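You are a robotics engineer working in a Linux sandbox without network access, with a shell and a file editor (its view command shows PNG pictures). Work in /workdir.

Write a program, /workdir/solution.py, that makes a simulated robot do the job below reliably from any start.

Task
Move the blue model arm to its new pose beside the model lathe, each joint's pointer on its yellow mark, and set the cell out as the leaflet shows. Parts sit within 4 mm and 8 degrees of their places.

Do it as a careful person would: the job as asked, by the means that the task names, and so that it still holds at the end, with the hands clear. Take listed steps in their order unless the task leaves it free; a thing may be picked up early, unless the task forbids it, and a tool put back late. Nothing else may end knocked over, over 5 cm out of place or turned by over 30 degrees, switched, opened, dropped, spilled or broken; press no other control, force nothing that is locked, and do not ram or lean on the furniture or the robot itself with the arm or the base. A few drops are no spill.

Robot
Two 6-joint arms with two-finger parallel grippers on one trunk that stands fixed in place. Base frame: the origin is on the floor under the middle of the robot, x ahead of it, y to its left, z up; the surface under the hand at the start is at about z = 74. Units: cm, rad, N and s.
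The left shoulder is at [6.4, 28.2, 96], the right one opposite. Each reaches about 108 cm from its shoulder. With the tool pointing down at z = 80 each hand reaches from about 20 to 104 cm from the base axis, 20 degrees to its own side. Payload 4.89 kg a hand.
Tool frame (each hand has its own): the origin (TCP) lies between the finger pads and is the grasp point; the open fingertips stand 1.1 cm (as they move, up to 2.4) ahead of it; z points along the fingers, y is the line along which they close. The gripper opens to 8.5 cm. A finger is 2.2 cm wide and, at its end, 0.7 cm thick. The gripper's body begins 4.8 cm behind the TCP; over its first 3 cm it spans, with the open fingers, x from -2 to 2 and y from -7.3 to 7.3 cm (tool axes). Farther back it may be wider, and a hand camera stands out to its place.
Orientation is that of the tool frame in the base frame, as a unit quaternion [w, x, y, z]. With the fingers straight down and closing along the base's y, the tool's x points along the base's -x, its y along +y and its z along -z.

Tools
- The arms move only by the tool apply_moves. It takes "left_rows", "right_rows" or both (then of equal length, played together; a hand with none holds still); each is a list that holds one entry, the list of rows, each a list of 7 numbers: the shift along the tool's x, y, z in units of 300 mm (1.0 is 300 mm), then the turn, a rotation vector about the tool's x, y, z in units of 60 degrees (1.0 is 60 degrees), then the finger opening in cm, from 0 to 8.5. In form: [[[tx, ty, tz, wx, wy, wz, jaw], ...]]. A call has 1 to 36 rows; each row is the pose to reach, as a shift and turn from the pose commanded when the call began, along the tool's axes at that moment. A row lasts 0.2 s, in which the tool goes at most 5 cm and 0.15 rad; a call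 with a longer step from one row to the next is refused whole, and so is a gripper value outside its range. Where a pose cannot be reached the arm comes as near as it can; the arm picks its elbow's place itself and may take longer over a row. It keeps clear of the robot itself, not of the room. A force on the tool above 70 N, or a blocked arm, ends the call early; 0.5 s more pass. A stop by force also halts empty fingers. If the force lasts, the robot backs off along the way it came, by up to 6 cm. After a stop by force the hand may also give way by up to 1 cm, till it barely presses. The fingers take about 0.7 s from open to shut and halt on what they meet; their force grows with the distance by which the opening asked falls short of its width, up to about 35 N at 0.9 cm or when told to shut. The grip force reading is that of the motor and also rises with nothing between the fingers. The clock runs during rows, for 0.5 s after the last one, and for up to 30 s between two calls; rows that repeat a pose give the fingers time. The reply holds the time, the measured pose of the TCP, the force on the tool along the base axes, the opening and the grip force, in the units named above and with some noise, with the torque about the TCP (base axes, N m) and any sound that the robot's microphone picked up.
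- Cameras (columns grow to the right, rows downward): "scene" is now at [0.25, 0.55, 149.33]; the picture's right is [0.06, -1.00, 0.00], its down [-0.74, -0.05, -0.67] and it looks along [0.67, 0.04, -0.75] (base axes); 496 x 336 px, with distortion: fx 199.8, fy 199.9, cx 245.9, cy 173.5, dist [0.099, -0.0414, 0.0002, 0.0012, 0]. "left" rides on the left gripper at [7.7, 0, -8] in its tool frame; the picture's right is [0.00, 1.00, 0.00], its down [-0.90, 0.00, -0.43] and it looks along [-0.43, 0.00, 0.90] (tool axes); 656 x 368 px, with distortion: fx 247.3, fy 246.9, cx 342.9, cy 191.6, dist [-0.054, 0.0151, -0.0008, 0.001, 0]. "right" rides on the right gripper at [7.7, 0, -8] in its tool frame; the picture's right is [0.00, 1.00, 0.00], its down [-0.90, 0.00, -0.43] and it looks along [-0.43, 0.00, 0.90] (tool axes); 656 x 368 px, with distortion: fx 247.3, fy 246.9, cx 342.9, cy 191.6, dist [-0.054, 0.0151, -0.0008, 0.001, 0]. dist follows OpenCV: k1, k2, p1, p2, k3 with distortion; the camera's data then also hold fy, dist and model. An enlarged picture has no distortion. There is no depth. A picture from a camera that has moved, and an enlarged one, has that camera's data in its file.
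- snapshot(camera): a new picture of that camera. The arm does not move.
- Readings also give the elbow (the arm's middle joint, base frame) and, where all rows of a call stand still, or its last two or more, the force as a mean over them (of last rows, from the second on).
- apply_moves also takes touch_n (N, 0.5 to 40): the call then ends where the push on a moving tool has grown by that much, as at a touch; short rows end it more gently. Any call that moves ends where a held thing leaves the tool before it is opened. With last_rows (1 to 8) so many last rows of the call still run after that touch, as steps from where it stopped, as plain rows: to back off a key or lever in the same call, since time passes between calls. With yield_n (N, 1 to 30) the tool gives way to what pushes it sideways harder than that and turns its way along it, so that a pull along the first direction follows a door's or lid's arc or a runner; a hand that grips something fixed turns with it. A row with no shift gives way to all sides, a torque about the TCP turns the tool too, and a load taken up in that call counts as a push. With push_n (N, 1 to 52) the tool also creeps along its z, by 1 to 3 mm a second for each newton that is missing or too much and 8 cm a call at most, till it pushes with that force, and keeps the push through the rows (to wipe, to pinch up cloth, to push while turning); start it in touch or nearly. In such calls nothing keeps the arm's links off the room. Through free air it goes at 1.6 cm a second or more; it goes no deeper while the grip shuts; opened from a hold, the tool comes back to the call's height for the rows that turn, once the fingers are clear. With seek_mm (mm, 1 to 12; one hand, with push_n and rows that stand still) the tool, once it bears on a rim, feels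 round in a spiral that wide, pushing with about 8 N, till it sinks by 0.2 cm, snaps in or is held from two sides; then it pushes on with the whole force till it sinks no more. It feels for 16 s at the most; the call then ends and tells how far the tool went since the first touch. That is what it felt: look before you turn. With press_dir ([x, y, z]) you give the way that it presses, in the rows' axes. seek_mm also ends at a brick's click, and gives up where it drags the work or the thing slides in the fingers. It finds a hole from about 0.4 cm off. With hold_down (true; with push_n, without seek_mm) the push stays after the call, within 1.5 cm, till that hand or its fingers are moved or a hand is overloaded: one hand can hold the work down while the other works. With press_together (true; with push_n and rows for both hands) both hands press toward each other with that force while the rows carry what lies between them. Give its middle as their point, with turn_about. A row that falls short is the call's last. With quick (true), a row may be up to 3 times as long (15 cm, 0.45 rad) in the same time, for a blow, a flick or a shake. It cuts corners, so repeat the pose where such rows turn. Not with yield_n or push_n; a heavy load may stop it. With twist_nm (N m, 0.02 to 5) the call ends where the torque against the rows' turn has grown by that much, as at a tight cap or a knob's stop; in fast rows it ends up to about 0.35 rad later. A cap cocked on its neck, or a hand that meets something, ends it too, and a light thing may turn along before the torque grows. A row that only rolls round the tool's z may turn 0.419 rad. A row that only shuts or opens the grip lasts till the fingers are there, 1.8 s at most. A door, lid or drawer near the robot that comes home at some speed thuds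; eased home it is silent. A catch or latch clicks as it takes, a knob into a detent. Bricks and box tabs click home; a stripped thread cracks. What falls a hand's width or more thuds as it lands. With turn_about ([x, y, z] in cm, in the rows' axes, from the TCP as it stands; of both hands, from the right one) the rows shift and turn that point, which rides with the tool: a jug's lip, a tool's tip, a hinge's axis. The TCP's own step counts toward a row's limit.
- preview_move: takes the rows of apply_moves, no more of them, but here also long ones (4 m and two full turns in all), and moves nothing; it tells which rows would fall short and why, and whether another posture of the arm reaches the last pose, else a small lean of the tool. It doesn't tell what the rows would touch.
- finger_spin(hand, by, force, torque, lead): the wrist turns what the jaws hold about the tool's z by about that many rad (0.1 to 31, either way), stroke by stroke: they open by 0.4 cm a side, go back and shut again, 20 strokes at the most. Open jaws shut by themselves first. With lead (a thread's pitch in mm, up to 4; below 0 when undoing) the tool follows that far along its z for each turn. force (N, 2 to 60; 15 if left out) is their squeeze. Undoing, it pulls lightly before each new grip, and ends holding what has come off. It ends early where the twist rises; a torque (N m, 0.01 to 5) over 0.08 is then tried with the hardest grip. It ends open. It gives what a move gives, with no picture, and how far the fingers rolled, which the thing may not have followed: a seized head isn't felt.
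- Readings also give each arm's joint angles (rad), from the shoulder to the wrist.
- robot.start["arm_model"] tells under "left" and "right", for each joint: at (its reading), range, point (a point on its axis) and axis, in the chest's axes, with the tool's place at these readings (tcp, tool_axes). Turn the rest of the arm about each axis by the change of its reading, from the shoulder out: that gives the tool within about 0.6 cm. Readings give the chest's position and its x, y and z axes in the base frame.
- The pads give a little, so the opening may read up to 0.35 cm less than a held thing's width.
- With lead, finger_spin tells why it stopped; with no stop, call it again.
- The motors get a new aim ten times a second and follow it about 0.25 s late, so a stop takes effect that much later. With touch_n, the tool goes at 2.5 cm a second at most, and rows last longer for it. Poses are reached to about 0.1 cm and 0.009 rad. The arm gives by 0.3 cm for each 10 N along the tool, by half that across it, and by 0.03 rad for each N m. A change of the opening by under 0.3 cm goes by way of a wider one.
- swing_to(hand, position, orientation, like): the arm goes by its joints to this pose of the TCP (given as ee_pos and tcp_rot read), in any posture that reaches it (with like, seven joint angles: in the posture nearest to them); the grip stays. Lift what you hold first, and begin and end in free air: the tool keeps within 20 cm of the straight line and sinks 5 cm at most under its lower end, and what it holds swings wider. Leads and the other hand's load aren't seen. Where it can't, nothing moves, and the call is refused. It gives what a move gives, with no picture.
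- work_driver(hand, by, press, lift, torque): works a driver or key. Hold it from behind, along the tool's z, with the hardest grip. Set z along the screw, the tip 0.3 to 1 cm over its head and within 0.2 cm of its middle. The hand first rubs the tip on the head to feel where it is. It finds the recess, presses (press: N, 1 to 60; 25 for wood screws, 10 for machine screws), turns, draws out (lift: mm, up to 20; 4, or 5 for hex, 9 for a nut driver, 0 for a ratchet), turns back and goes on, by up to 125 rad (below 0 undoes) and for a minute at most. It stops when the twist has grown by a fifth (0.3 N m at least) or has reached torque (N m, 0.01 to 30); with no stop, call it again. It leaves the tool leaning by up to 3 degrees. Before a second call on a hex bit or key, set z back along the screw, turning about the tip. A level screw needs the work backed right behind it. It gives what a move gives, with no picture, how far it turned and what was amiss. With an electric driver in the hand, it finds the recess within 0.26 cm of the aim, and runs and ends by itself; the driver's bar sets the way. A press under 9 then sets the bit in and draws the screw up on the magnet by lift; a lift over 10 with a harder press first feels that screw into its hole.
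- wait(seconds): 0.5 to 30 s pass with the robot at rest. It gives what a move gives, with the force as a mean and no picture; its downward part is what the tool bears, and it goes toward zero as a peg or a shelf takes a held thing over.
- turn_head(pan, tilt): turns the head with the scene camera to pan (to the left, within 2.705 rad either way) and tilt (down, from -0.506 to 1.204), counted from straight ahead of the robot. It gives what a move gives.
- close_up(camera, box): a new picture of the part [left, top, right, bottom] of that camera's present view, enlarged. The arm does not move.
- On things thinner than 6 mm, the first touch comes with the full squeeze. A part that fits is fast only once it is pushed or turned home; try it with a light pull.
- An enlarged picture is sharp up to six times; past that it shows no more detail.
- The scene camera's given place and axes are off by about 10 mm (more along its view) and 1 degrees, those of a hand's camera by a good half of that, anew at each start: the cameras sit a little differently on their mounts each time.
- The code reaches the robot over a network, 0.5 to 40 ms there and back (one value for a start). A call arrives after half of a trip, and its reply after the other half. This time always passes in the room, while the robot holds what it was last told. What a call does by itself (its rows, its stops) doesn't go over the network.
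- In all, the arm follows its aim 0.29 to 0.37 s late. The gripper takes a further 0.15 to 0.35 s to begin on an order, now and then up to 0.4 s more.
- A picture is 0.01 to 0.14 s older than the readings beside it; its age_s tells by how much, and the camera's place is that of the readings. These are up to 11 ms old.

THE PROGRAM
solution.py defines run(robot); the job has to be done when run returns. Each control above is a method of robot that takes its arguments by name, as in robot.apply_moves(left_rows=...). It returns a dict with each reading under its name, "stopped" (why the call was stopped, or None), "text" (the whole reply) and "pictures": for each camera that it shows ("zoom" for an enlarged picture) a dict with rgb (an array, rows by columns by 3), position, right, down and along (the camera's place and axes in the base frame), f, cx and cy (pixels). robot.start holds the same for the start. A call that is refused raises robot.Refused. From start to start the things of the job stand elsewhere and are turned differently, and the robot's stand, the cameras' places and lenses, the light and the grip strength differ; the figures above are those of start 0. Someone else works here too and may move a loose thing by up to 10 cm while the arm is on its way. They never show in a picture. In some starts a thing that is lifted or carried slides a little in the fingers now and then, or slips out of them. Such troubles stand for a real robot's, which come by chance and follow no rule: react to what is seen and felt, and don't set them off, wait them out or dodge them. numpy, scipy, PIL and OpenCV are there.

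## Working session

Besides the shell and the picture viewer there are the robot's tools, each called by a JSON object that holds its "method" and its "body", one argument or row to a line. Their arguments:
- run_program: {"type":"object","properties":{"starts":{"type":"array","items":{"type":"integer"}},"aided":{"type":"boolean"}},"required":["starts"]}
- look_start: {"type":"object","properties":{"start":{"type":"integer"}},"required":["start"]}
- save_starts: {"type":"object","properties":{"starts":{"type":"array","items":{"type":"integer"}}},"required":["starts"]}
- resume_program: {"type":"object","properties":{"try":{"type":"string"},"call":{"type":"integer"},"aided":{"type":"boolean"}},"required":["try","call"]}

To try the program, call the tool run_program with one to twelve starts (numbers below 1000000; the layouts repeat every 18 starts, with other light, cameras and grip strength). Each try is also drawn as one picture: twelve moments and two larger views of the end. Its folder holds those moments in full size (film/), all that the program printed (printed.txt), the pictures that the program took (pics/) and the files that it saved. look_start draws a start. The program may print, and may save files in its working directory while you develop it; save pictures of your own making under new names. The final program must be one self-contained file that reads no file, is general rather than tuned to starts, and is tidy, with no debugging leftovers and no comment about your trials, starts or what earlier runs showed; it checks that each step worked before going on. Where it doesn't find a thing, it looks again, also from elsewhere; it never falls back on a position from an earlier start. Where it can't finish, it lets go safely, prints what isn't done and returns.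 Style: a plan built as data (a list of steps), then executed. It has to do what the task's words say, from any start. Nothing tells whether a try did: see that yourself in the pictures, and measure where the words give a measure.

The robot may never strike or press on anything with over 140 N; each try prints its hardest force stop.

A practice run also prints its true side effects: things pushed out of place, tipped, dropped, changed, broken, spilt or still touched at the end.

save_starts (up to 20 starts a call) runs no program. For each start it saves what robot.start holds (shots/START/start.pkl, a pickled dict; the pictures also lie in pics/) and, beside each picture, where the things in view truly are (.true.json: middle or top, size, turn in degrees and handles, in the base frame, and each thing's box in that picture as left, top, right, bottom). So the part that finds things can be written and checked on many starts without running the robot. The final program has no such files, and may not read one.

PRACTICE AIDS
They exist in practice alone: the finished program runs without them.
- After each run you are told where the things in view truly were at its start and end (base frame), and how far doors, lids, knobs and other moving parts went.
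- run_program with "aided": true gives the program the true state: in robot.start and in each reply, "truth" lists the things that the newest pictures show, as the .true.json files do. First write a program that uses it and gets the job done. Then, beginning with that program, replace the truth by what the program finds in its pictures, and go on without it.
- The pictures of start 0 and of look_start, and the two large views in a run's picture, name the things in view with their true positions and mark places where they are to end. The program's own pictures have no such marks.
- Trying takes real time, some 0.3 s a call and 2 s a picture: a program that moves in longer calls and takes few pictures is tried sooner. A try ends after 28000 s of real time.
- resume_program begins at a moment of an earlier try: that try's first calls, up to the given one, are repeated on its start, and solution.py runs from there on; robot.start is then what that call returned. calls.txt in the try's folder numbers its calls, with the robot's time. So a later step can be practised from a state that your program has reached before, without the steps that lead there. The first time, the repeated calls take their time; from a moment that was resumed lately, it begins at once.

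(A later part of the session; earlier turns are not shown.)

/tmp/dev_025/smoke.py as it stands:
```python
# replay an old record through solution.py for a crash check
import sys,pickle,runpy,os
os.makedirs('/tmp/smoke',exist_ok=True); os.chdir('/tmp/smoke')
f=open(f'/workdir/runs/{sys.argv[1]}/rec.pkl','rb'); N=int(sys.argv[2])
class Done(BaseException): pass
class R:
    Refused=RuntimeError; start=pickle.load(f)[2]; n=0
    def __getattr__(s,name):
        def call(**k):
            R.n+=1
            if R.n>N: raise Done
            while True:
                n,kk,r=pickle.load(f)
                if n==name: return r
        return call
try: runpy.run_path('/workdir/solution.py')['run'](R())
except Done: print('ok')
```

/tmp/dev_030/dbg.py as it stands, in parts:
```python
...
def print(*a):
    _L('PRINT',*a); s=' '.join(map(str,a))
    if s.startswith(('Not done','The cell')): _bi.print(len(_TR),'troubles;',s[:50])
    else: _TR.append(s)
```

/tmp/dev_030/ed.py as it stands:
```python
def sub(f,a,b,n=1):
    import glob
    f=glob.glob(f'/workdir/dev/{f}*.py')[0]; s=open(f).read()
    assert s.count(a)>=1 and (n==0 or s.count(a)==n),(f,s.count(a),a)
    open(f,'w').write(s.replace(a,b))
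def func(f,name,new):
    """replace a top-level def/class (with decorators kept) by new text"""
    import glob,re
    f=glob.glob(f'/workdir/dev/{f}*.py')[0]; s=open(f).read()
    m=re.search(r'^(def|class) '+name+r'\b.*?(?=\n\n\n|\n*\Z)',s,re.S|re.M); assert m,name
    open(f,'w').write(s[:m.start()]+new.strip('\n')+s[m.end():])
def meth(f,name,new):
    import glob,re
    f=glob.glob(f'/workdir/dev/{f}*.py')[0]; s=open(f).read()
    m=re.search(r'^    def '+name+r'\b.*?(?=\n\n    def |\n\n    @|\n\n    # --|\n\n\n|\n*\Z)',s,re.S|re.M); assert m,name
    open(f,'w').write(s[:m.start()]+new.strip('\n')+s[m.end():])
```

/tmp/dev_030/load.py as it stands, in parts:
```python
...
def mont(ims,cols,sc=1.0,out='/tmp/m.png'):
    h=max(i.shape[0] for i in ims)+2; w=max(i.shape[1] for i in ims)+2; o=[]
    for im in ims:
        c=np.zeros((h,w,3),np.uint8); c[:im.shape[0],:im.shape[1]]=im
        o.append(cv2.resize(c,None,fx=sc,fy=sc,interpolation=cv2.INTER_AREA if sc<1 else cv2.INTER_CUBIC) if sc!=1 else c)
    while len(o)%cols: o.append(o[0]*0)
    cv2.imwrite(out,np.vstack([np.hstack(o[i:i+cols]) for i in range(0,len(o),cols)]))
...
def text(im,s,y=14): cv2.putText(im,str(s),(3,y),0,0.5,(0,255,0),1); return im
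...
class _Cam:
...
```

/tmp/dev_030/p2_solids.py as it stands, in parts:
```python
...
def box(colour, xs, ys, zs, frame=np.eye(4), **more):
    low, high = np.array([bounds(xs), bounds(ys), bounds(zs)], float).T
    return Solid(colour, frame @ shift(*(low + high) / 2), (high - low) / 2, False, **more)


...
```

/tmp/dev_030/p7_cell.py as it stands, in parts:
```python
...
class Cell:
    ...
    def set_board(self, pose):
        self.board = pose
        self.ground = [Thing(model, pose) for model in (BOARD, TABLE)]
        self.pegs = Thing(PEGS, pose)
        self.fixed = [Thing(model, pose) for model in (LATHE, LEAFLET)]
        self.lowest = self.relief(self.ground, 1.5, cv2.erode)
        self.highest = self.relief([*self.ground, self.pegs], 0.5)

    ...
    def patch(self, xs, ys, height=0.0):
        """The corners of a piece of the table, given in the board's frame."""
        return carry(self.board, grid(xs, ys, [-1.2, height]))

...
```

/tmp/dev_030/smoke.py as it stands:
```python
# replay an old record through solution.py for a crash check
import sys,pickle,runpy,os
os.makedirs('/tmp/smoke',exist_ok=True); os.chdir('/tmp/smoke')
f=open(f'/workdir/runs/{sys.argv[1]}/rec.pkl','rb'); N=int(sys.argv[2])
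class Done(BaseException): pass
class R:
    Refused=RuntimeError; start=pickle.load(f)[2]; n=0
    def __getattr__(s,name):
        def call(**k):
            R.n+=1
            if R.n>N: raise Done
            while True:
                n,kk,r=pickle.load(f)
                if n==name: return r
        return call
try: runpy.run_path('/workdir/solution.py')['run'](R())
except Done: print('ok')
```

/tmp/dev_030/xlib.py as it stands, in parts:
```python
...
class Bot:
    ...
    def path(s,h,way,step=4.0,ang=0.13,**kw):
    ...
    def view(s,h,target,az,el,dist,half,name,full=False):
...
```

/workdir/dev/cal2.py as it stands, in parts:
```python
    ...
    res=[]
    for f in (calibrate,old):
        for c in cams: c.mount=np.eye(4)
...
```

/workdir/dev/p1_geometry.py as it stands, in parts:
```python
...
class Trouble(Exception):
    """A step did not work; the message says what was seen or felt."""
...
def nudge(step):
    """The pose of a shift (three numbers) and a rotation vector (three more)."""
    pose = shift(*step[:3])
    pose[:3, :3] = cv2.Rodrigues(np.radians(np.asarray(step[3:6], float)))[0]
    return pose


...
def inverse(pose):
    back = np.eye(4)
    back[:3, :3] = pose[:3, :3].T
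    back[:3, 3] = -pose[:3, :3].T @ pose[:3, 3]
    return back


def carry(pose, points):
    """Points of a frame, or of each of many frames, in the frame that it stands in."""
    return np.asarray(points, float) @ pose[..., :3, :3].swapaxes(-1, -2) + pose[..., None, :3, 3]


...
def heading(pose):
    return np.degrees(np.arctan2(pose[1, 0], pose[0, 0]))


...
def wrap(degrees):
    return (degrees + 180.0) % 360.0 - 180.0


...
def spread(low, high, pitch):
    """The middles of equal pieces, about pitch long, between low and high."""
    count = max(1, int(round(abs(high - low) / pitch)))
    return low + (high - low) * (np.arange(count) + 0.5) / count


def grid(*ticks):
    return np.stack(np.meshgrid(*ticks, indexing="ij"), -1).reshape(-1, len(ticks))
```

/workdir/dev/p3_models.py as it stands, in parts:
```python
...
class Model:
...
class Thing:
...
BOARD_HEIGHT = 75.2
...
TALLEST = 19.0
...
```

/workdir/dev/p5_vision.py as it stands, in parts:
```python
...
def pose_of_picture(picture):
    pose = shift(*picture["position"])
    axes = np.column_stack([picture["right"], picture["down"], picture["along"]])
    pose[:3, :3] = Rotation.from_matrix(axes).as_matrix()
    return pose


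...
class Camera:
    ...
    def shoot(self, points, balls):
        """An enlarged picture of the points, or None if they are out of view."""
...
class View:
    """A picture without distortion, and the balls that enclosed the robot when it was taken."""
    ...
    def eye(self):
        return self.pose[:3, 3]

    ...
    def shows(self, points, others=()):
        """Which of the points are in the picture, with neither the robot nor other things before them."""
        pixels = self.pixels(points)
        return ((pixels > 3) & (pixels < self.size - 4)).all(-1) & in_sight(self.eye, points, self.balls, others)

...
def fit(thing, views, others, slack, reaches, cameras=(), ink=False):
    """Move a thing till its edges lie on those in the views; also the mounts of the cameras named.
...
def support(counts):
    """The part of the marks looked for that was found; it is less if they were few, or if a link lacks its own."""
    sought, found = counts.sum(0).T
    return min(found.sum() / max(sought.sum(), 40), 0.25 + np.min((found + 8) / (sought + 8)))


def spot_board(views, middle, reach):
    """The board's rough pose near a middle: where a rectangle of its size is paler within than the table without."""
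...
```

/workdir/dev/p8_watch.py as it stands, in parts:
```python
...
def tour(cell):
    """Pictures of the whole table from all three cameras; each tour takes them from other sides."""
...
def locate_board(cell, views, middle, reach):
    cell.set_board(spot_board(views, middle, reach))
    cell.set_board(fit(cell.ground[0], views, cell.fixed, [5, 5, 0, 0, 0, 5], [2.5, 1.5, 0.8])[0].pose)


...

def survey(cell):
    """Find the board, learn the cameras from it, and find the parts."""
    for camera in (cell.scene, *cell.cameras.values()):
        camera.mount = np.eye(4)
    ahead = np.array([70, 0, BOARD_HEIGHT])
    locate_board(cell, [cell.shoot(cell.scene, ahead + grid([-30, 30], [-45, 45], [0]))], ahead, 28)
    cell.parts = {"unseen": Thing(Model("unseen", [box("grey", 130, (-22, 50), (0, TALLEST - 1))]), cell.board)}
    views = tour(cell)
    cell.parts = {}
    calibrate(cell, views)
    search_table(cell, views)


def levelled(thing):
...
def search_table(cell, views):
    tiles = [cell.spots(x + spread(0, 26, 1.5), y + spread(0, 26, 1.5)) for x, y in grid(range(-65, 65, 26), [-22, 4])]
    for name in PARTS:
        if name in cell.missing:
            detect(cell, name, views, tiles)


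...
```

```bash
cd /workdir && grep -c "old BAD" /tmp/cal2.txt; grep -c "new ok" /tmp/cal2.txt; python3 - <<'EOF'
exec(open('/workdir/dev/ed.py').read())
func('p8','calibrate','''
def calibrate(cell, cameras, views):
    """Learn from the board how the cameras sit and see colours.

    The scene camera alone may misplace it by several cm, so that one is first turned to agree with the others.
    """
    rough = cell.patch([-22, 22], [-15, 15])
    locate_board(cell, [view for view in views if view.camera.hand], cell.board[:3, 3], 10)
    corners = carry(inverse(cell.scene.pose), [cell.patch([-22, 22], [-15, 15]), rough])
    cell.scene.mount = nudge(np.r_[0, 0, 0, Rotation.align_vectors(*corners)[0].as_rotvec(degrees=True)])
    for reaches, ink in (([2.5, 1.5, 1.0, 0.8, 0.5], False), ([0.5, 0.3, 0.2, 0.15], True)):
        board, counts = fit(cell.ground[0], views, cell.fixed, [5, 5, 0, 0, 0, 3], reaches, cameras, ink)
        cell.set_board(board.pose)
    blank = carry(cell.board, grid(spread(-21, 21, 1), spread(-14, 2, 1), [0]))
    for camera in cameras:
        own = [view for view in views if view.camera is camera]
        if support(counts[[view in own for view in views]]) < 0.35:
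            raise Trouble(f"the {camera.name} camera does not show the board's printed outlines where they belong")
        tones = [view.tones(blank)[view.shows(blank, cell.fixed)] for view in own]
        camera.white = np.median(np.vstack(tones), 0)
    cell.calibrated = True
''')
func('p8','survey','''
def survey(cell):
    """Find the board, learn the cameras from it afresh, and find the parts."""
    cameras, ahead = [cell.scene, *cell.cameras.values()], np.array([70, 0, BOARD_HEIGHT])
    for camera in cameras:
        camera.mount = np.eye(4)
    locate_board(cell, [cell.shoot(cell.scene, ahead + grid([-30, 30], [-45, 45], [0]))], ahead, 28)
    cell.parts = {"unseen": Thing(Model("unseen", [box("grey", 130, (-22, 50), (0, TALLEST - 1))]), cell.board)}
    views = tour(cell)
    cell.parts = {}
    calibrate(cell, cameras, views)
    search_table(cell, views)
''')
EOF
sed -i 's/for f in (calibrate,old)/for f in (lambda c,v: calibrate(c,cams,v),)/; s/,.| old.,res\[1\]//' dev/cal2.py
sed -i 's/spot_board(\(views\[0\]\|v\|view\))/spot_board([\1],np.array([70,0,BOARD_HEIGHT]),28)/' dev/load.py dev/cal.py
python3 dev/cal2.py 032_start208 3
awk 'length>120 {print FILENAME": "FNR}' dev/p[0-9]_*.py; ./build.sh && python3 dev/smoke.py 024_start101 45
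cat > /tmp/sb.py <<'EOF'
exec(open('/workdir/dev/load.py').read())
# the rough board from the first enlarged picture, on every recorded run
for d in sorted(glob.glob('/workdir/runs/0[23][0-9]_*/pics/001_zoom.png')):
    from PIL import Image
    p=json.load(open(d[:-4]+'.json')); p['rgb']=np.array(Image.open(d).convert('RGB'))
    if p['position'][2]<140: continue
    v=View(_Cam('scene',np.eye(4)),p,None); b=spot_board([v],np.array([70,0,BOARD_HEIGHT]),28)
    print(int(d.split('start')[1].split('/')[0])%18,b[:2,3],round(heading(b)))
EOF
python3 /tmp/sb.py | sort -n | awk '{k=$1; $1=""; a[k]=a[k] " |" $0} END {for (k in a) print k, a[k]}' | sort -n
```

```text
26
84
032_start208 0 rough 3.5 | new ok  0.00 [0. 0. 0.] 3s
032_start208 1 rough 2.7 | new ok  0.00 [0.15 0.   0.  ] 3s
032_start208 2 rough 7.9 | new ok  0.00 [0.09 0.   0.  ] 3s
2020 solution.py
ok
0  | [62. 6.] -90 | [64. 3.] -90 | [64. 4.] -90 | [65. 3.] -93 | [65. 6.] -90
1  | [61. -5.] -90 | [62. -2.] -90 | [64. -5.] -93 | [64. -6.] -90 | [67. -3.] -90 | [67. -3.] -90 | [67. -5.] -90
2  | [ 70. -12.] -90 | [ 74. -11.] -90 | [ 74. -12.] -90 | [ 76. -10.] -90 | [ 76. -10.] -90 | [74. -8.] -90 | [74. -8.] -93 | [74. -9.] -90
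3  | [62. 12.] -90 | [63. 9.] -90 | [63. 9.] -90 | [64. 10.] -90 | [65. 11.] -90 | [66. 11.] -90
4  | [62. 0.] -90 | [62. 1.] -87 | [63. 0.] -90 | [63. -1.] -90 | [63. -1.] -90 | [64. 0.] -87
5  | [ 72. -11.] -90 | [ 73. -10.] -90 | [ 76. -10.] -90 | [71. -9.] -90 | [73. -8.] -90 | [76. -7.] -87 | [76. -8.] -87
6  | [57. -3.] -90 | [58. -4.] -90 | [58. -5.] -90 | [58. -6.] -90 | [59. -7.] -90 | [60. -3.] -90
7  | [67. -3.] -87 | [67. -4.] -90 | [69. -5.] -90 | [69. -6.] -87 | [70. -6.] -90
8  | [62. 5.] -90 | [63. 5.] -90 | [64. 6.] -87 | [65. 5.] -90 | [65. 5.] -93 | [66. 4.] -90
9  | [61. 4.] -90 | [63. 4.] -90 | [63. 5.] -87 | [63. 5.] -90 | [63. 5.] -90
10  | [66. 12.] -90 | [67. 9.] -90 | [69. 14.] -90 | [70. 9.] -90 | [70. 9.] -90 | [70. 9.] -90
11  | [57. 11.] -90 | [57. 12.] -87 | [59. 10.] -87 | [60. 9.] -87 | [60. 10.] -90 | [60. 11.] -87
12  | [67. -6.] -90 | [68. -4.] -90 | [69. -4.] -90 | [70. -6.] -90
13  | [57. 5.] -90 | [58. 5.] -87 | [58. 5.] -90 | [58. 5.] -90 | [58. 7.] -90
14  | [76. 0.] -90 | [79. 1.] -87 | [79. 2.] -90 | [82. 2.] -90
15  | [61. 4.] -90 | [63. 6.] -90 | [64. 7.] -90 | [65. 7.] -87 | [65. 8.] -90
16  | [61. 1.] -90 | [65. 0.] -87 | [65. 1.] -87 | [65. 2.] -87 | [65. 2.] -87
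17  | [68. 5.] -90 | [70. 3.] -90 | [70. 4.] -90 | [71. 6.] -90
```

{"method": "run_program", "body": {
  "starts": [210,211,212,213,214,215,216,217,218,219,220,221]
}}

```text
start 210: the program ran to its end; ended at 986 s after 465 calls; force stops 0; side effects: none; picture: runs/033_start210/film.png
truly, at the start (base frame, cm): model plinth middle [69.8, -35.0, 75.6], turned -22.0 degrees; model station middle [54.8, -35.0, 77.9], turned -71.0 degrees; model drilling machine middle [81.7, -36.8, 82.2], turned 137.0 degrees; model magazine middle [61.2, 24.6, 77.5], turned 17.0 degrees; model fence middle [82.6, 23.3, 79.0], turned -92.0 degrees; model fence middle [58.8, 34.8, 79.0], turned -107.0 degrees; blue model arm middle [51.2, 5.0, 75.1], turned -67.0 degrees; model forearm middle [50.7, 6.3, 86.7], turned to 60.0 degrees (shut -75.0, open 60.0); model upper arm middle [49.9, 8.2, 85.6], turned to -31.9 degrees (shut -60.0, open 75.0); model wrist middle [52.9, 0.9, 82.9], turned to 15.3 degrees (shut -90.0, open 90.0); model turret middle [51.2, 5.0, 79.1], turned to 0.0 degrees (shut -165.0, open 165.0)
truly, at the end (base frame, cm): model plinth middle [60.5, -12.5, 76.8], turned -90.0 degrees; model station middle [66.5, -20.0, 79.1], turned -90.0 degrees; model drilling machine middle [77.8, -21.5, 83.4], turned -90.0 degrees; model magazine middle [58.5, -3.0, 78.7], turned -90.0 degrees; model fence middle [61.0, -25.5, 80.2], turned -90.0 degrees; model fence middle [61.0, 14.3, 80.2], turned -90.0 degrees; blue model arm middle [60.5, -12.5, 78.5], turned -90.0 degrees
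truly, parts that move: model forearm turns from -75 (shut) to 60 (open) degrees: 60 at the start, 14.2 to 60 on the way, 15.3 at the end; model upper arm turns from -60 (shut) to 75 (open) degrees: -31.9 at the start, -31.9 to 31.3 on the way, 30.3 at the end; model wrist turns from -90 (shut) to 90 (open) degrees: 15.3 at the start, -49.2 to 15.3 on the way, -44.8 at the end; model turret turns from -165 (shut) to 165 (open) degrees: 0 at the start, -0.3 to 135.1 on the way, 135.1 at the end
The cell is set out.

start 211: the program ran to its end; ended at 1025 s after 489 calls; force stops 0; side effects: none; picture: runs/033_start211/film.png
truly, at the start (base frame, cm): model plinth middle [41.1, -26.8, 75.6], turned -176.0 degrees; model station middle [60.4, -23.5, 77.9], turned 145.0 degrees; model drilling machine middle [73.0, -32.8, 82.2], turned 76.0 degrees; model magazine middle [43.4, 35.3, 77.5], turned 59.0 degrees; model fence middle [72.2, 31.4, 79.0], turned -119.0 degrees; model fence middle [57.9, 43.3, 79.0], turned -122.0 degrees; blue model arm middle [50.2, 11.3, 76.3], turned 49.0 degrees; model forearm middle [49.5, 10.4, 87.9], turned to 60.0 degrees (shut -75.0, open 60.0); model upper arm middle [48.1, 8.8, 86.9], turned to -30.0 degrees (shut -60.0, open 75.0); model wrist middle [53.2, 14.8, 84.0], turned to 15.0 degrees (shut -90.0, open 90.0); model turret middle [50.2, 11.3, 80.3], turned to 0.0 degrees (shut -165.0, open 165.0); model leaflet middle [90.9, 5.0, 98.3], turned -90.0 degrees
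truly, at the end (base frame, cm): model plinth middle [50.5, -2.5, 76.8], turned -90.0 degrees; model station middle [56.5, -10.0, 79.1], turned -90.0 degrees; model drilling machine middle [67.8, -11.5, 83.4], turned -90.0 degrees; model magazine middle [48.5, 7.0, 78.7], turned 90.0 degrees; model fence middle [51.0, -15.5, 80.2], turned -90.0 degrees; model fence middle [51.0, 24.3, 80.2], turned -90.0 degrees; blue model arm middle [50.5, -2.4, 78.5], turned -89.0 degrees
truly, parts that move: model forearm turns from -75 (shut) to 60 (open) degrees: 60 at the start, 13.9 to 60 on the way, 15.3 at the end; model upper arm turns from -60 (shut) to 75 (open) degrees: -30 at the start, -30.1 to 30.6 on the way, 30.5 at the end; model wrist turns from -90 (shut) to 90 (open) degrees: 15 at the start, -45.1 to 15.1 on the way, -44.8 at the end; model turret turns from -165 (shut) to 165 (open) degrees: 0 at the start, -0.3 to 134.4 on the way, 134.4 at the end
The cell is set out.

start 212: the program ran to its end; ended at 1128 s after 541 calls; force stops 0; side effects: none; picture: runs/033_start212/film.png
truly, at the start (base frame, cm): model plinth middle [64.5, -40.0, 75.6], turned -51.0 degrees; model station middle [70.0, -29.5, 77.9], turned -178.0 degrees; model drilling machine middle [81.5, -35.7, 82.2], turned -78.0 degrees; model magazine middle [75.9, 44.9, 77.5], turned -104.0 degrees; model fence middle [93.1, 29.3, 79.0], turned -125.0 degrees; model fence middle [78.7, 30.7, 79.0], turned -79.0 degrees; blue model arm middle [80.8, 13.0, 76.3], turned 85.0 degrees; model forearm middle [80.7, 11.8, 87.9], turned to 60.0 degrees (shut -75.0, open 60.0); model upper arm middle [80.6, 9.7, 86.9], turned to -30.0 degrees (shut -60.0,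 open 75.0); model wrist middle [81.2, 17.5, 84.0], turned to 15.0 degrees (shut -90.0, open 90.0); model turret middle [80.8, 13.0, 80.3], turned to 0.0 degrees (shut -165.0, open 165.0)
truly, at the end (base frame, cm): model plinth middle [70.5, -7.5, 76.8], turned -90.0 degrees; model station middle [76.5, -15.0, 79.1], turned -90.0 degrees; model drilling machine middle [87.8, -16.5, 83.4], turned -90.0 degrees; model magazine middle [68.5, 2.1, 78.7], turned -90.0 degrees; model fence middle [71.0, 19.4, 80.2], turned -90.0 degrees; model fence middle [71.0, -20.5, 80.2], turned -90.0 degrees; blue model arm middle [70.5, -7.5, 78.5], turned -91.0 degrees
truly, parts that move: model forearm turns from -75 (shut) to 60 (open) degrees: 60 at the start, 14.4 to 60 on the way, 15.2 at the end; model upper arm turns from -60 (shut) to 75 (open) degrees: -30 at the start, -30.9 to 31.7 on the way, 30.5 at the end; model wrist turns from -90 (shut) to 90 (open) degrees: 15 at the start, -47.7 to 15.1 on the way, -44.8 at the end; model turret turns from -165 (shut) to 165 (open) degrees: 0 at the start, -0.2 to 136.2 on the way, 135.9 at the end
set the plinth on its pegs: the pictures do not show the plinth where it was
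The cell is set out.

start 213: the program ran to its end; ended at 1005 s after 484 calls; force stops 0; side effects: none; picture: runs/033_start213/film.png
truly, at the start (base frame, cm): model plinth middle [47.5, -30.6, 75.6], turned -161.0 degrees; model station middle [65.3, -32.1, 77.9], turned 1.0 degrees; model drilling machine middle [80.2, -25.4, 82.2], turned 1.0 degrees; model magazine middle [55.9, 36.2, 77.5], turned 17.0 degrees; model fence middle [77.8, 30.5, 79.0], turned -91.0 degrees; model fence middle [66.6, 42.1, 79.0], turned -108.0 degrees; blue model arm middle [65.5, 15.2, 76.3], turned -78.0 degrees; model upper arm middle [64.8, 18.4, 86.9], turned to -30.0 degrees (shut -60.0, open 75.0); model forearm middle [65.2, 16.3, 87.9], turned to 60.0 degrees (shut -75.0, open 60.0); model wrist middle [66.4, 10.7, 84.0], turned to 15.0 degrees (shut -90.0, open 90.0); model turret middle [65.5, 15.2, 80.3], turned to 0.0 degrees (shut -165.0, open 165.0)
truly, at the end (base frame, cm): model plinth middle [55.5, -2.5, 76.8], turned -90.0 degrees; model station middle [61.5, -10.0, 79.1], turned -90.0 degrees; model drilling machine middle [72.8, -11.5, 83.4], turned -90.0 degrees; model magazine middle [53.5, 7.0, 78.7], turned 91.0 degrees; model fence middle [56.0, -15.5, 80.2], turned -90.0 degrees; model fence middle [56.0, 24.3, 80.2], turned -90.0 degrees; blue model arm middle [55.5, -2.6, 78.5], turned -90.0 degrees
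truly, parts that move: model upper arm turns from -60 (shut) to 75 (open) degrees: -30 at the start, -30.3 to 31.3 on the way, 30.4 at the end; model forearm turns from -75 (shut) to 60 (open) degrees: 60 at the start, 14.4 to 60 on the way, 16 at the end; model wrist turns from -90 (shut) to 90 (open) degrees: 15 at the start, -46 to 15.1 on the way, -44.8 at the end; model turret turns from -165 (shut) to 165 (open) degrees: 0 at the start, -0.2 to 134.9 on the way, 134.9 at the end
The cell is set out.

start 214: the program ran to its end; ended at 1107 s after 521 calls; force stops 0; side effects: none; picture: runs/033_start214/film.png
truly, at the start (base frame, cm): model plinth middle [50.3, -35.0, 75.6], turned 70.0 degrees; model station middle [62.3, -38.5, 77.9], turned -76.0 degrees; model drilling machine middle [74.5, -34.0, 82.2], turned 71.0 degrees; model magazine middle [71.0, 41.1, 77.5], turned -76.0 degrees; model fence middle [61.6, 27.9, 79.0], turned -74.0 degrees; model fence middle [79.0, 30.1, 79.0], turned -65.0 degrees; blue model arm middle [60.7, -4.5, 76.3], turned -179.0 degrees; model forearm middle [61.8, -4.5, 87.9], turned to 60.0 degrees (shut -75.0, open 60.0); model upper arm middle [64.0, -4.4, 86.9], turned to -30.0 degrees (shut -60.0, open 75.0); model wrist middle [56.1, -4.5, 84.0], turned to 15.0 degrees (shut -90.0, open 90.0); model turret middle [60.7, -4.5, 80.3], turned to 0.0 degrees (shut -165.0, open 165.0)
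truly, at the end (base frame, cm): model plinth middle [55.5, -7.5, 76.8], turned -90.0 degrees; model station middle [61.5, -15.0, 79.1], turned -90.0 degrees; model drilling machine middle [72.8, -16.5, 83.4], turned -90.0 degrees; model magazine middle [53.5, 2.0, 78.7], turned -90.0 degrees; model fence middle [56.0, -20.5, 80.2], turned -90.0 degrees; model fence middle [56.0, 19.3, 80.2], turned -90.0 degrees; blue model arm middle [55.5, -7.5, 78.5], turned -90.0 degrees
truly, parts that move: model forearm turns from -75 (shut) to 60 (open) degrees: 60 at the start, 15 to 60 on the way, 15.5 at the end; model upper arm turns from -60 (shut) to 75 (open) degrees: -30 at the start, -31 to 31.7 on the way, 30.4 at the end; model wrist turns from -90 (shut) to 90 (open) degrees: 15 at the start, -48 to 15.2 on the way, -44.8 at the end; model turret turns from -165 (shut) to 165 (open) degrees: 0 at the start, -1.2 to 134.6 on the way, 134.6 at the end
The cell is set out.

start 215: the program ran to its end; ended at 1054 s after 520 calls; force stops 0; side effects: none; picture: runs/033_start215/film.png
truly, at the start (base frame, cm): model plinth middle [55.4, -34.7, 75.6], turned -123.0 degrees; model station middle [62.3, -24.0, 77.9], turned -155.0 degrees; model drilling machine middle [74.2, -36.2, 82.2], turned -164.0 degrees; model magazine middle [54.6, 37.0, 77.5], turned -85.0 degrees; model fence middle [72.7, 33.1, 79.0], turned -102.0 degrees; model fence middle [79.2, 38.5, 79.0], turned -83.0 degrees; blue model arm middle [65.5, 13.2, 76.3], turned 22.0 degrees; model forearm middle [64.4, 12.7, 87.9], turned to 60.0 degrees (shut -75.0, open 60.0); model upper arm middle [62.4, 11.9, 86.9], turned to -30.0 degrees (shut -60.0, open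 75.0); model wrist middle [69.7, 14.9, 84.0], turned to 15.0 degrees (shut -90.0, open 90.0); model turret middle [65.5, 13.2, 80.3], turned to 0.0 degrees (shut -165.0, open 165.0)
truly, at the end (base frame, cm): model plinth middle [60.5, -2.4, 76.8], turned -90.0 degrees; model station middle [66.5, -10.0, 79.1], turned -90.0 degrees; model drilling machine middle [77.8, -11.5, 83.4], turned -90.0 degrees; model magazine middle [58.5, 7.0, 78.7], turned -90.0 degrees; model fence middle [61.0, -15.4, 80.2], turned -90.0 degrees; model fence middle [61.0, 24.3, 80.2], turned -90.0 degrees; blue model arm middle [60.5, -2.4, 78.5], turned -90.0 degrees
truly, parts that move: model forearm turns from -75 (shut) to 60 (open) degrees: 60 at the start, 14.7 to 60 on the way, 15.4 at the end; model upper arm turns from -60 (shut) to 75 (open) degrees: -30 at the start, -30.3 to 30.7 on the way, 30.4 at the end; model wrist turns from -90 (shut) to 90 (open) degrees: 15 at the start, -47.3 to 15.1 on the way, -44.8 at the end; model turret turns from -165 (shut) to 165 (open) degrees: 0 at the start, -0.5 to 134.9 on the way, 134.9 at the end
The cell is set out.

start 216: the program ran to its end; ended at 1079 s after 521 calls; force stops 0; side effects: none; picture: runs/033_start216/film.png
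truly, at the start (base frame, cm): model plinth middle [51.5, -25.1, 75.6], turned 116.0 degrees; model station middle [55.7, -38.9, 77.9], turned -74.0 degrees; model drilling machine middle [65.9, -25.5, 82.2], turned 112.0 degrees; model magazine middle [81.8, 33.2, 77.5], turned 146.0 degrees; model fence middle [59.6, 35.9, 79.0], turned -88.0 degrees; model fence middle [66.1, 45.2, 79.0], turned -111.0 degrees; blue model arm middle [58.7, 17.3, 76.3], turned -83.0 degrees; model forearm middle [58.6, 18.5, 87.9], turned to 60.0 degrees (shut -75.0, open 60.0); model upper arm middle [58.3, 20.6, 86.9], turned to -30.0 degrees (shut -60.0, open 75.0); model wrist middle [59.3, 12.8, 84.0], turned to 15.0 degrees (shut -90.0, open 90.0); model turret middle [58.7, 17.3, 80.3], turned to 0.0 degrees (shut -165.0, open 165.0)
truly, at the end (base frame, cm): model plinth middle [55.5, -2.5, 76.8], turned -89.0 degrees; model station middle [61.5, -10.0, 79.1], turned -90.0 degrees; model drilling machine middle [72.8, -11.5, 83.4], turned -90.0 degrees; model magazine middle [53.5, 7.0, 78.7], turned 89.0 degrees; model fence middle [56.0, -15.5, 80.2], turned -90.0 degrees; model fence middle [56.0, 24.3, 80.2], turned -90.0 degrees; blue model arm middle [55.6, -2.5, 78.5], turned -89.0 degrees
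truly, parts that move: model forearm turns from -75 (shut) to 60 (open) degrees: 60 at the start, 14.6 to 60 on the way, 15.4 at the end; model upper arm turns from -60 (shut) to 75 (open) degrees: -30 at the start, -30.1 to 31.6 on the way, 30.4 at the end; model wrist turns from -90 (shut) to 90 (open) degrees: 15 at the start, -47 to 15.1 on the way, -44.8 at the end; model turret turns from -165 (shut) to 165 (open) degrees: 0 at the start, -0.4 to 134.5 on the way, 134.5 at the end
The cell is set out.

start 217: the program ran to its end; ended at 1015 s after 479 calls; force stops 0; side effects: none; picture: runs/033_start217/film.png
truly, at the start (base frame, cm): model plinth middle [70.6, -31.9, 75.6], turned 64.0 degrees; model station middle [66.0, -41.1, 77.9], turned 14.0 degrees; model drilling machine middle [76.9, -43.0, 82.2], turned 65.0 degrees; model magazine middle [52.0, 26.8, 77.5], turned -142.0 degrees; model fence middle [75.0, 24.8, 79.0], turned -119.0 degrees; model fence middle [62.8, 28.9, 79.0], turned -117.0 degrees; blue model arm middle [58.5, 6.0, 76.3], turned -49.0 degrees; model forearm middle [57.7, 6.9, 87.9], turned to 60.0 degrees (shut -75.0, open 60.0); model upper arm middle [56.3, 8.5, 86.9], turned to -30.0 degrees (shut -60.0, open 75.0); model wrist middle [61.5, 2.6, 84.0], turned to 15.0 degrees (shut -90.0, open 90.0); model turret middle [58.5, 6.0, 80.3], turned to 0.0 degrees (shut -165.0, open 165.0)
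truly, at the end (base frame, cm): model plinth middle [55.5, -12.5, 76.8], turned -89.0 degrees; model station middle [61.5, -20.0, 79.1], turned -90.0 degrees; model drilling machine middle [72.8, -21.5, 83.4], turned -90.0 degrees; model magazine middle [53.5, -3.0, 78.7], turned -90.0 degrees; model fence middle [56.0, -25.5, 80.2], turned -90.0 degrees; model fence middle [56.0, 14.3, 80.2], turned -90.0 degrees; blue model arm middle [55.6, -12.5, 78.5], turned -89.0 degrees
truly, parts that move: model forearm turns from -75 (shut) to 60 (open) degrees: 60 at the start, 14.8 to 60 on the way, 15.6 at the end; model upper arm turns from -60 (shut) to 75 (open) degrees: -30 at the start, -30 to 30.9 on the way, 30 at the end; model wrist turns from -90 (shut) to 90 (open) degrees: 15 at the start, -46.4 to 15.1 on the way, -44.8 at the end; model turret turns from -165 (shut) to 165 (open) degrees: 0 at the start, -0.3 to 134.5 on the way, 134.5 at the end
The cell is set out.

start 218: the program ran to its end; ended at 1112 s after 541 calls; force stops 0; side effects: none; picture: runs/033_start218/film.png
truly, at the start (base frame, cm): model plinth middle [73.5, -37.4, 75.6], turned 132.0 degrees; model station middle [61.2, -47.4, 77.9], turned 22.0 degrees; model drilling machine middle [89.1, -46.3, 82.2], turned 41.0 degrees; model magazine middle [90.0, 21.2, 77.5], turned -66.0 degrees; model fence middle [80.7, 17.5, 79.0], turned -109.0 degrees; model fence middle [70.4, 31.0, 79.0], turned -106.0 degrees; blue model arm middle [71.0, -5.8, 76.3], turned 117.0 degrees; model wrist middle [68.9, -1.7, 84.0], turned to 15.0 degrees (shut -90.0, open 90.0); model forearm middle [71.5, -6.8, 87.9], turned to 60.0 degrees (shut -75.0, open 60.0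); model upper arm middle [72.5, -8.7, 86.9], turned to -30.0 degrees (shut -60.0, open 75.0); model turret middle [71.0, -5.8, 80.3], turned to 0.0 degrees (shut -165.0, open 165.0)
truly, at the end (base frame, cm): model plinth middle [65.5, -17.4, 76.8], turned -90.0 degrees; model station middle [71.5, -25.0, 79.1], turned -90.0 degrees; model drilling machine middle [82.8, -26.4, 83.4], turned -90.0 degrees; model magazine middle [63.5, -7.9, 78.7], turned -90.0 degrees; model fence middle [66.0, -30.4, 80.2], turned -90.0 degrees; model fence middle [66.0, 9.3, 80.2], turned -90.0 degrees; blue model arm middle [65.5, -17.4, 78.5], turned -89.0 degrees
truly, parts that move: model wrist turns from -90 (shut) to 90 (open) degrees: 15 at the start, -47.2 to 15.2 on the way, -44.8 at the end; model forearm turns from -75 (shut) to 60 (open) degrees: 60 at the start, 13 to 60 on the way, 14.9 at the end; model upper arm turns from -60 (shut) to 75 (open) degrees: -30 at the start, -30 to 31.4 on the way, 30.5 at the end; model turret turns from -165 (shut) to 165 (open) degrees: 0 at the start, -1.9 to 134.6 on the way, 134.6 at the end
The cell is set out.

start 219: the program ran to its end; ended at 1067 s after 503 calls; force stops 0; side effects: none; picture: runs/033_start219/film.png
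truly, at the start (base frame, cm): model plinth middle [56.3, -18.6, 75.6], turned -24.0 degrees; model station middle [62.0, -29.7, 77.9], turned -102.0 degrees; model drilling machine middle [73.0, -24.3, 82.2], turned 16.0 degrees; model magazine middle [50.9, 44.2, 77.5], turned 36.0 degrees; model fence middle [55.4, 37.4, 79.0], turned -95.0 degrees; model fence middle [73.4, 48.6, 79.0], turned -58.0 degrees; blue model arm middle [78.1, 37.7, 75.1], turned -146.0 degrees; model wrist middle [74.5, 35.2, 82.9], turned to 15.3 degrees (shut -90.0, open 90.0); model forearm middle [79.3, 38.4, 86.7], turned to 60.0 degrees (shut -75.0, open 60.0); model upper arm middle [81.0, 39.6, 85.6], turned to -32.0 degrees (shut -60.0, open 75.0); model turret middle [78.1, 37.7, 79.1], turned to -0.0 degrees (shut -165.0, open 165.0); model leaflet middle [95.9, 10.0, 98.3], turned -90.0 degrees
truly, at the end (base frame, cm): model plinth middle [55.5, 2.5, 76.8], turned -90.0 degrees; model station middle [61.5, -5.0, 79.1], turned -90.0 degrees; model drilling machine middle [72.8, -6.5, 83.4], turned -90.0 degrees; model magazine middle [53.5, 12.0, 78.7], turned 90.0 degrees; model fence middle [56.0, -10.5, 80.2], turned -90.0 degrees; model fence middle [56.0, 29.3, 80.2], turned -90.0 degrees; blue model arm middle [55.5, 2.5, 78.5], turned -89.0 degrees
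truly, parts that move: model wrist turns from -90 (shut) to 90 (open) degrees: 15.3 at the start, -47.2 to 15.3 on the way, -44.8 at the end; model forearm turns from -75 (shut) to 60 (open) degrees: 60 at the start, 15.1 to 60 on the way, 15.5 at the end; model upper arm turns from -60 (shut) to 75 (open) degrees: -32 at the start, -32 to 31.8 on the way, 30.4 at the end; model turret turns from -165 (shut) to 165 (open) degrees: -0 at the start, -0.2 to 134.6 on the way, 134.6 at the end
set the magazine on its pegs: the pictures do not show the magazine where it was
The cell is set out.

start 220: the program ran to its end; ended at 1021 s after 488 calls; force stops 0; side effects: none; picture: runs/033_start220/film.png
truly, at the start (base frame, cm): model plinth middle [53.0, -28.0, 75.6], turned 136.0 degrees; model station middle [50.2, -40.7, 77.9], turned -1.0 degrees; model drilling machine middle [73.7, -33.0, 82.2], turned -156.0 degrees; model magazine middle [56.5, 41.6, 77.5], turned -6.0 degrees; model fence middle [76.2, 28.9, 79.0], turned -103.0 degrees; model fence middle [57.6, 29.3, 79.0], turned -96.0 degrees; blue model arm middle [55.8, 9.5, 76.3], turned 157.0 degrees; model forearm middle [56.9, 9.1, 87.9], turned to 60.0 degrees (shut -75.0, open 60.0); model upper arm middle [58.9, 8.2, 86.9], turned to -30.0 degrees (shut -60.0, open 75.0); model wrist middle [51.6, 11.3, 84.0], turned to 15.0 degrees (shut -90.0, open 90.0); model turret middle [55.8, 9.5, 80.3], turned to 0.0 degrees (shut -165.0, open 165.0); model leaflet middle [95.9, 0.0, 98.3], turned -90.0 degrees
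truly, at the end (base frame, cm): model plinth middle [55.5, -7.5, 76.8], turned -90.0 degrees; model station middle [61.5, -15.0, 79.1], turned -90.0 degrees; model drilling machine middle [72.8, -16.5, 83.4], turned -90.0 degrees; model magazine middle [53.5, 2.0, 78.7], turned -90.0 degrees; model fence middle [56.0, 19.3, 80.2], turned -90.0 degrees; model fence middle [56.0, -20.5, 80.2], turned -90.0 degrees; blue model arm middle [55.6, -7.5, 78.5], turned -89.0 degrees
truly, parts that move: model forearm turns from -75 (shut) to 60 (open) degrees: 60 at the start, 14.7 to 60 on the way, 15.5 at the end; model upper arm turns from -60 (shut) to 75 (open) degrees: -30 at the start, -30.1 to 30.8 on the way, 30.7 at the end; model wrist turns from -90 (shut) to 90 (open) degrees: 15 at the start, -45.4 to 15.2 on the way, -44.8 at the end; model turret turns from -165 (shut) to 165 (open) degrees: 0 at the start, -0.8 to 134.5 on the way, 134.5 at the end
The cell is set out.

start 221: the program ran to its end; ended at 1123 s after 518 calls; force stops 0; side effects: none; picture: runs/033_start221/film.png
truly, at the start (base frame, cm): model plinth middle [67.7, -41.0, 75.6], turned -41.0 degrees; model station middle [79.1, -53.3, 77.9], turned 4.0 degrees; model drilling machine middle [80.4, -42.6, 82.2], turned 25.0 degrees; model magazine middle [66.6, 23.5, 77.5], turned 168.0 degrees; model fence middle [80.0, 19.5, 79.0], turned -87.0 degrees; model fence middle [83.1, 26.5, 79.0], turned -78.0 degrees; blue model arm middle [74.4, 5.4, 76.3], turned 52.0 degrees; model forearm middle [73.7, 4.5, 87.9], turned to 60.0 degrees (shut -75.0, open 60.0); model upper arm middle [72.4, 2.8, 86.9], turned to -30.0 degrees (shut -60.0, open 75.0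); model wrist middle [77.2, 9.0, 84.0], turned to 15.0 degrees (shut -90.0, open 90.0); model turret middle [74.4, 5.4, 80.3], turned to 0.0 degrees (shut -165.0, open 165.0)
truly, at the end (base frame, cm): model plinth middle [65.5, -17.5, 76.8], turned -90.0 degrees; model station middle [71.5, -25.0, 79.1], turned -90.0 degrees; model drilling machine middle [82.8, -26.5, 83.4], turned -90.0 degrees; model magazine middle [63.5, -8.0, 78.7], turned 90.0 degrees; model fence middle [66.0, -30.5, 80.2], turned -90.0 degrees; model fence middle [66.0, 9.3, 80.2], turned -90.0 degrees; blue model arm middle [65.5, -17.5, 78.5], turned -90.0 degrees
truly, parts that move: model forearm turns from -75 (shut) to 60 (open) degrees: 60 at the start, 15 to 60 on the way, 15.5 at the end; model upper arm turns from -60 (shut) to 75 (open) degrees: -30 at the start, -30.7 to 30.8 on the way, 30.6 at the end; model wrist turns from -90 (shut) to 90 (open) degrees: 15 at the start, -46.1 to 15.2 on the way, -44.8 at the end; model turret turns from -165 (shut) to 165 (open) degrees: 0 at the start, -0.7 to 135.3 on the way, 135.1 at the end
The cell is set out.
```

```bash
cd /workdir && cat > /tmp/e.py <<'EOF'
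exec(open('/workdir/dev/load.py').read())
ims=[]
for d in sorted(glob.glob('/workdir/runs/033_*')):
    fs=sorted(glob.glob(d+'/pics/*_zoom.png'),key=lambda f:int(os.path.basename(f).split('_')[0]))[-12:]
    def blue(f):
        im=cv2.imread(f).astype(int); return ((im[...,0]-im[...,2])>50).mean()
    f=max(fs,key=blue); im=cv2.imread(f); p=json.load(open(f[:-4]+'.json'))
    if p['down'][2]>0.05: im=im[::-1,::-1].copy()
    s=480/max(im.shape); ims.append(text(cv2.resize(im,None,fx=s,fy=s,interpolation=cv2.INTER_AREA),d[-3:]))
mont(ims,4)
EOF
python3 /tmp/e.py
```

```text
(no output)
```

View /tmp/m.png

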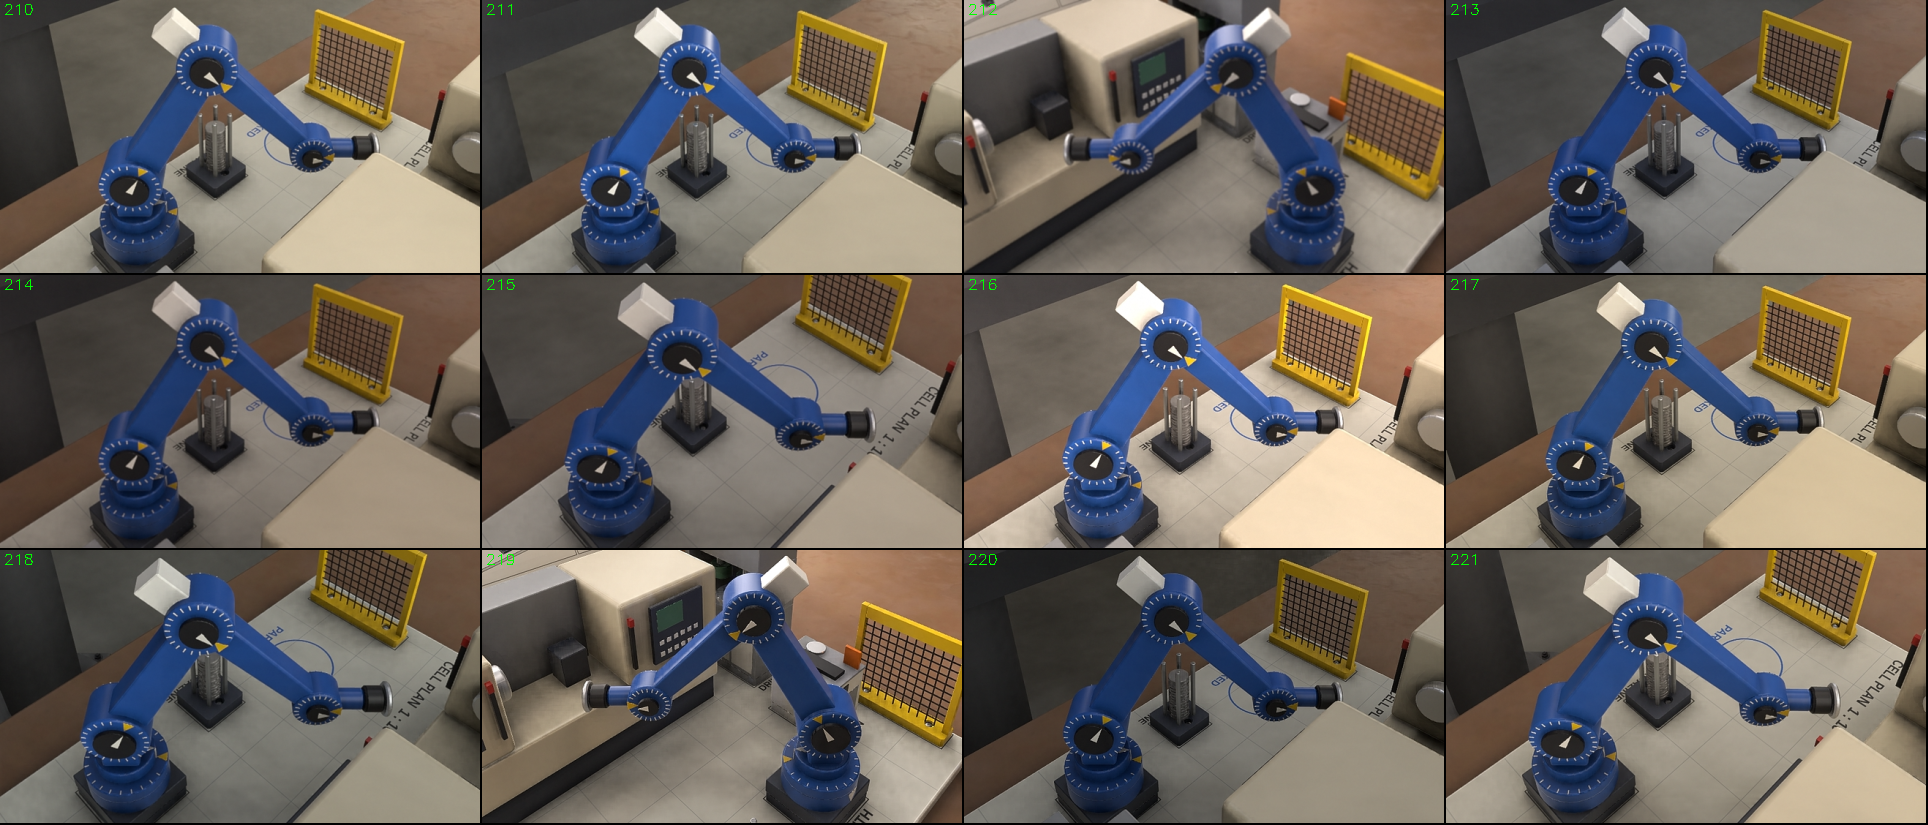

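View /workdir/runs/033_start219/film.png

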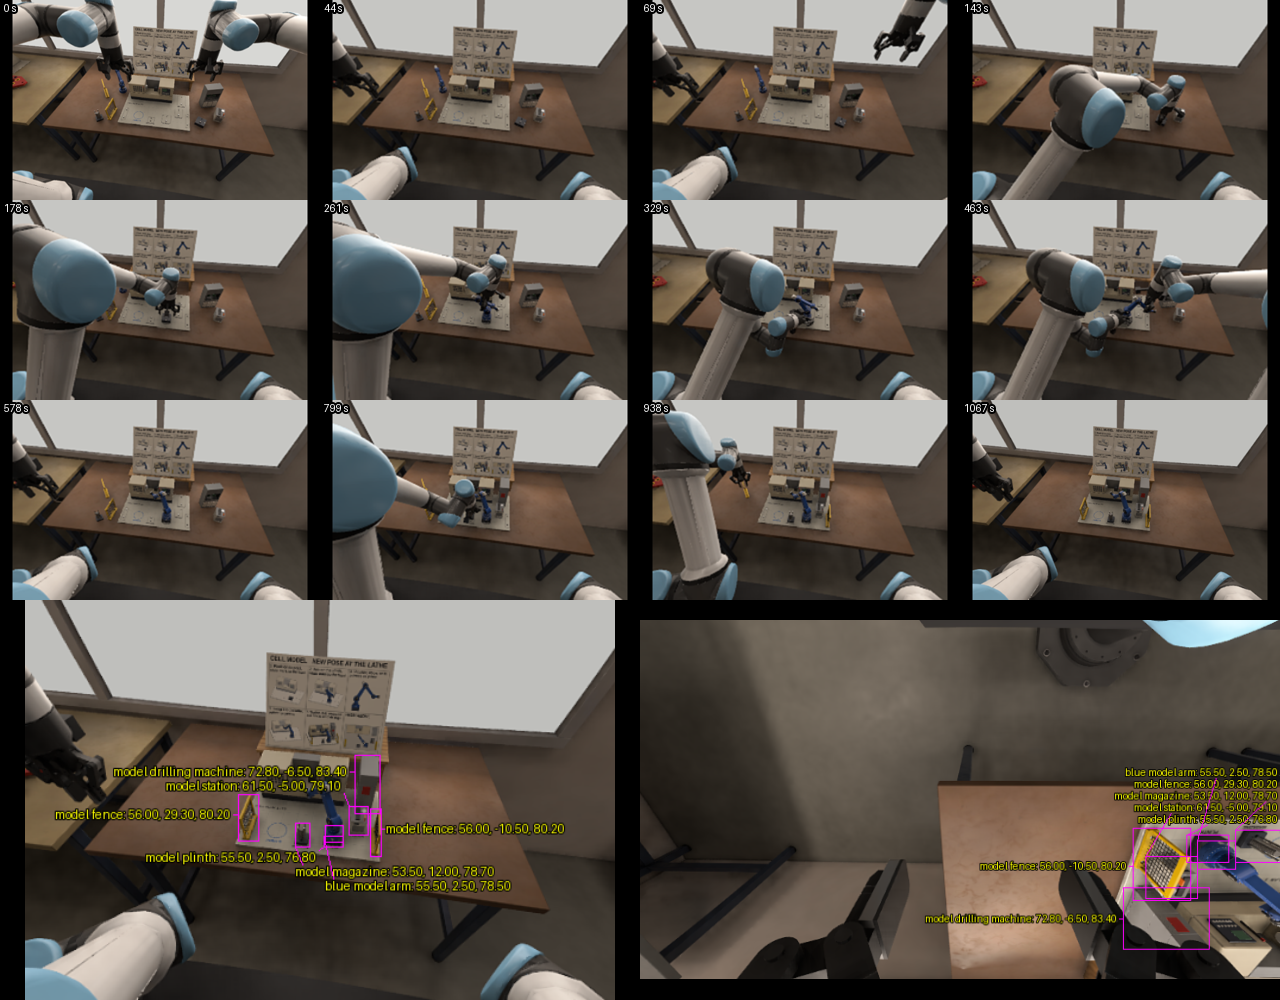

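```bash
cd /workdir && cat > /tmp/e2.py <<'EOF'
exec(open('/workdir/dev/load.py').read())
ims=[]
for run,m,yaw in (('033_start210',(58.5,-3),-90),('033_start211',(48.5,7),90),('033_start214',(53.5,2),-90),('033_start216',(53.5,7),89)):
    fs=sorted(glob.glob(f'/workdir/runs/{run}/pics/*_zoom.png'),key=lambda f:int(os.path.basename(f).split('_')[0]))[-90:]
    got=[]
    for f in fs[::-1]:
        p=json.load(open(f[:-4]+'.json')); im=cv2.imread(f); T=pose_of_picture(p)
        c=carry(inverse(T),[[*m,78.7]])[0]; u=p['f']*c[:2]/c[2]+[p['cx'],p['cy']]; r=5*p['f']/c[2]
        if 0<c[2]<32 and abs(u-np.array(im.shape[1::-1])/2).max()<90:
            az=np.degrees(np.arctan2(*(T[:2,3]-m)[::-1]))
            if all(abs(wrap(az-a))>20 for a,_ in got):
                s=400/2/r; out=cv2.warpAffine(im,np.array([[s,0,200-s*u[0]],[0,s,200-s*u[1]]]),(400,400),flags=cv2.INTER_CUBIC)
                out=(255*(out/255.)**.65).astype(np.uint8)
                if p['down'][2]>.05: out=out[::-1,::-1].copy()
                got.append((az,text(out,f'{run[-3:]} yaw {yaw} az {az:.0f}')))
    got=got[:2]; ims+=[g[1] for g in sorted(got,key=lambda g:g[0]%360)]
mont(ims,4)
EOF
python3 /tmp/e2.py; python3 - <<'EOF'
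import json,glob
for f in glob.glob('/workdir/shots/0/pics/*scene*.true.json'):
    for t in json.load(open(f))['things']:
        if 'magaz' in t['name'] or 'fence' in t['name']: print(t)
EOF
```

```text
{'name': 'model magazine', 'centre': [81.8, 33.2, 77.5], 'size': [4.0, 4.0, 7.0], 'yaw': 146.0, 'tilt': 0, 'foot_top_z': [74.0, 81.0], 'box': [191, 137, 201, 151]}
{'name': 'model fence', 'centre': [59.6, 35.9, 79.0], 'size': [2.2, 10.0, 10.0], 'yaw': -88.0, 'tilt': 0, 'foot_top_z': [74.0, 84.0], 'box': [170, 157, 184, 188]}
{'name': 'model fence', 'centre': [66.1, 45.2, 79.0], 'size': [2.2, 10.0, 10.0], 'yaw': -111.0, 'tilt': 0, 'foot_top_z': [74.0, 84.0], 'box': [149, 146, 172, 175]}
```

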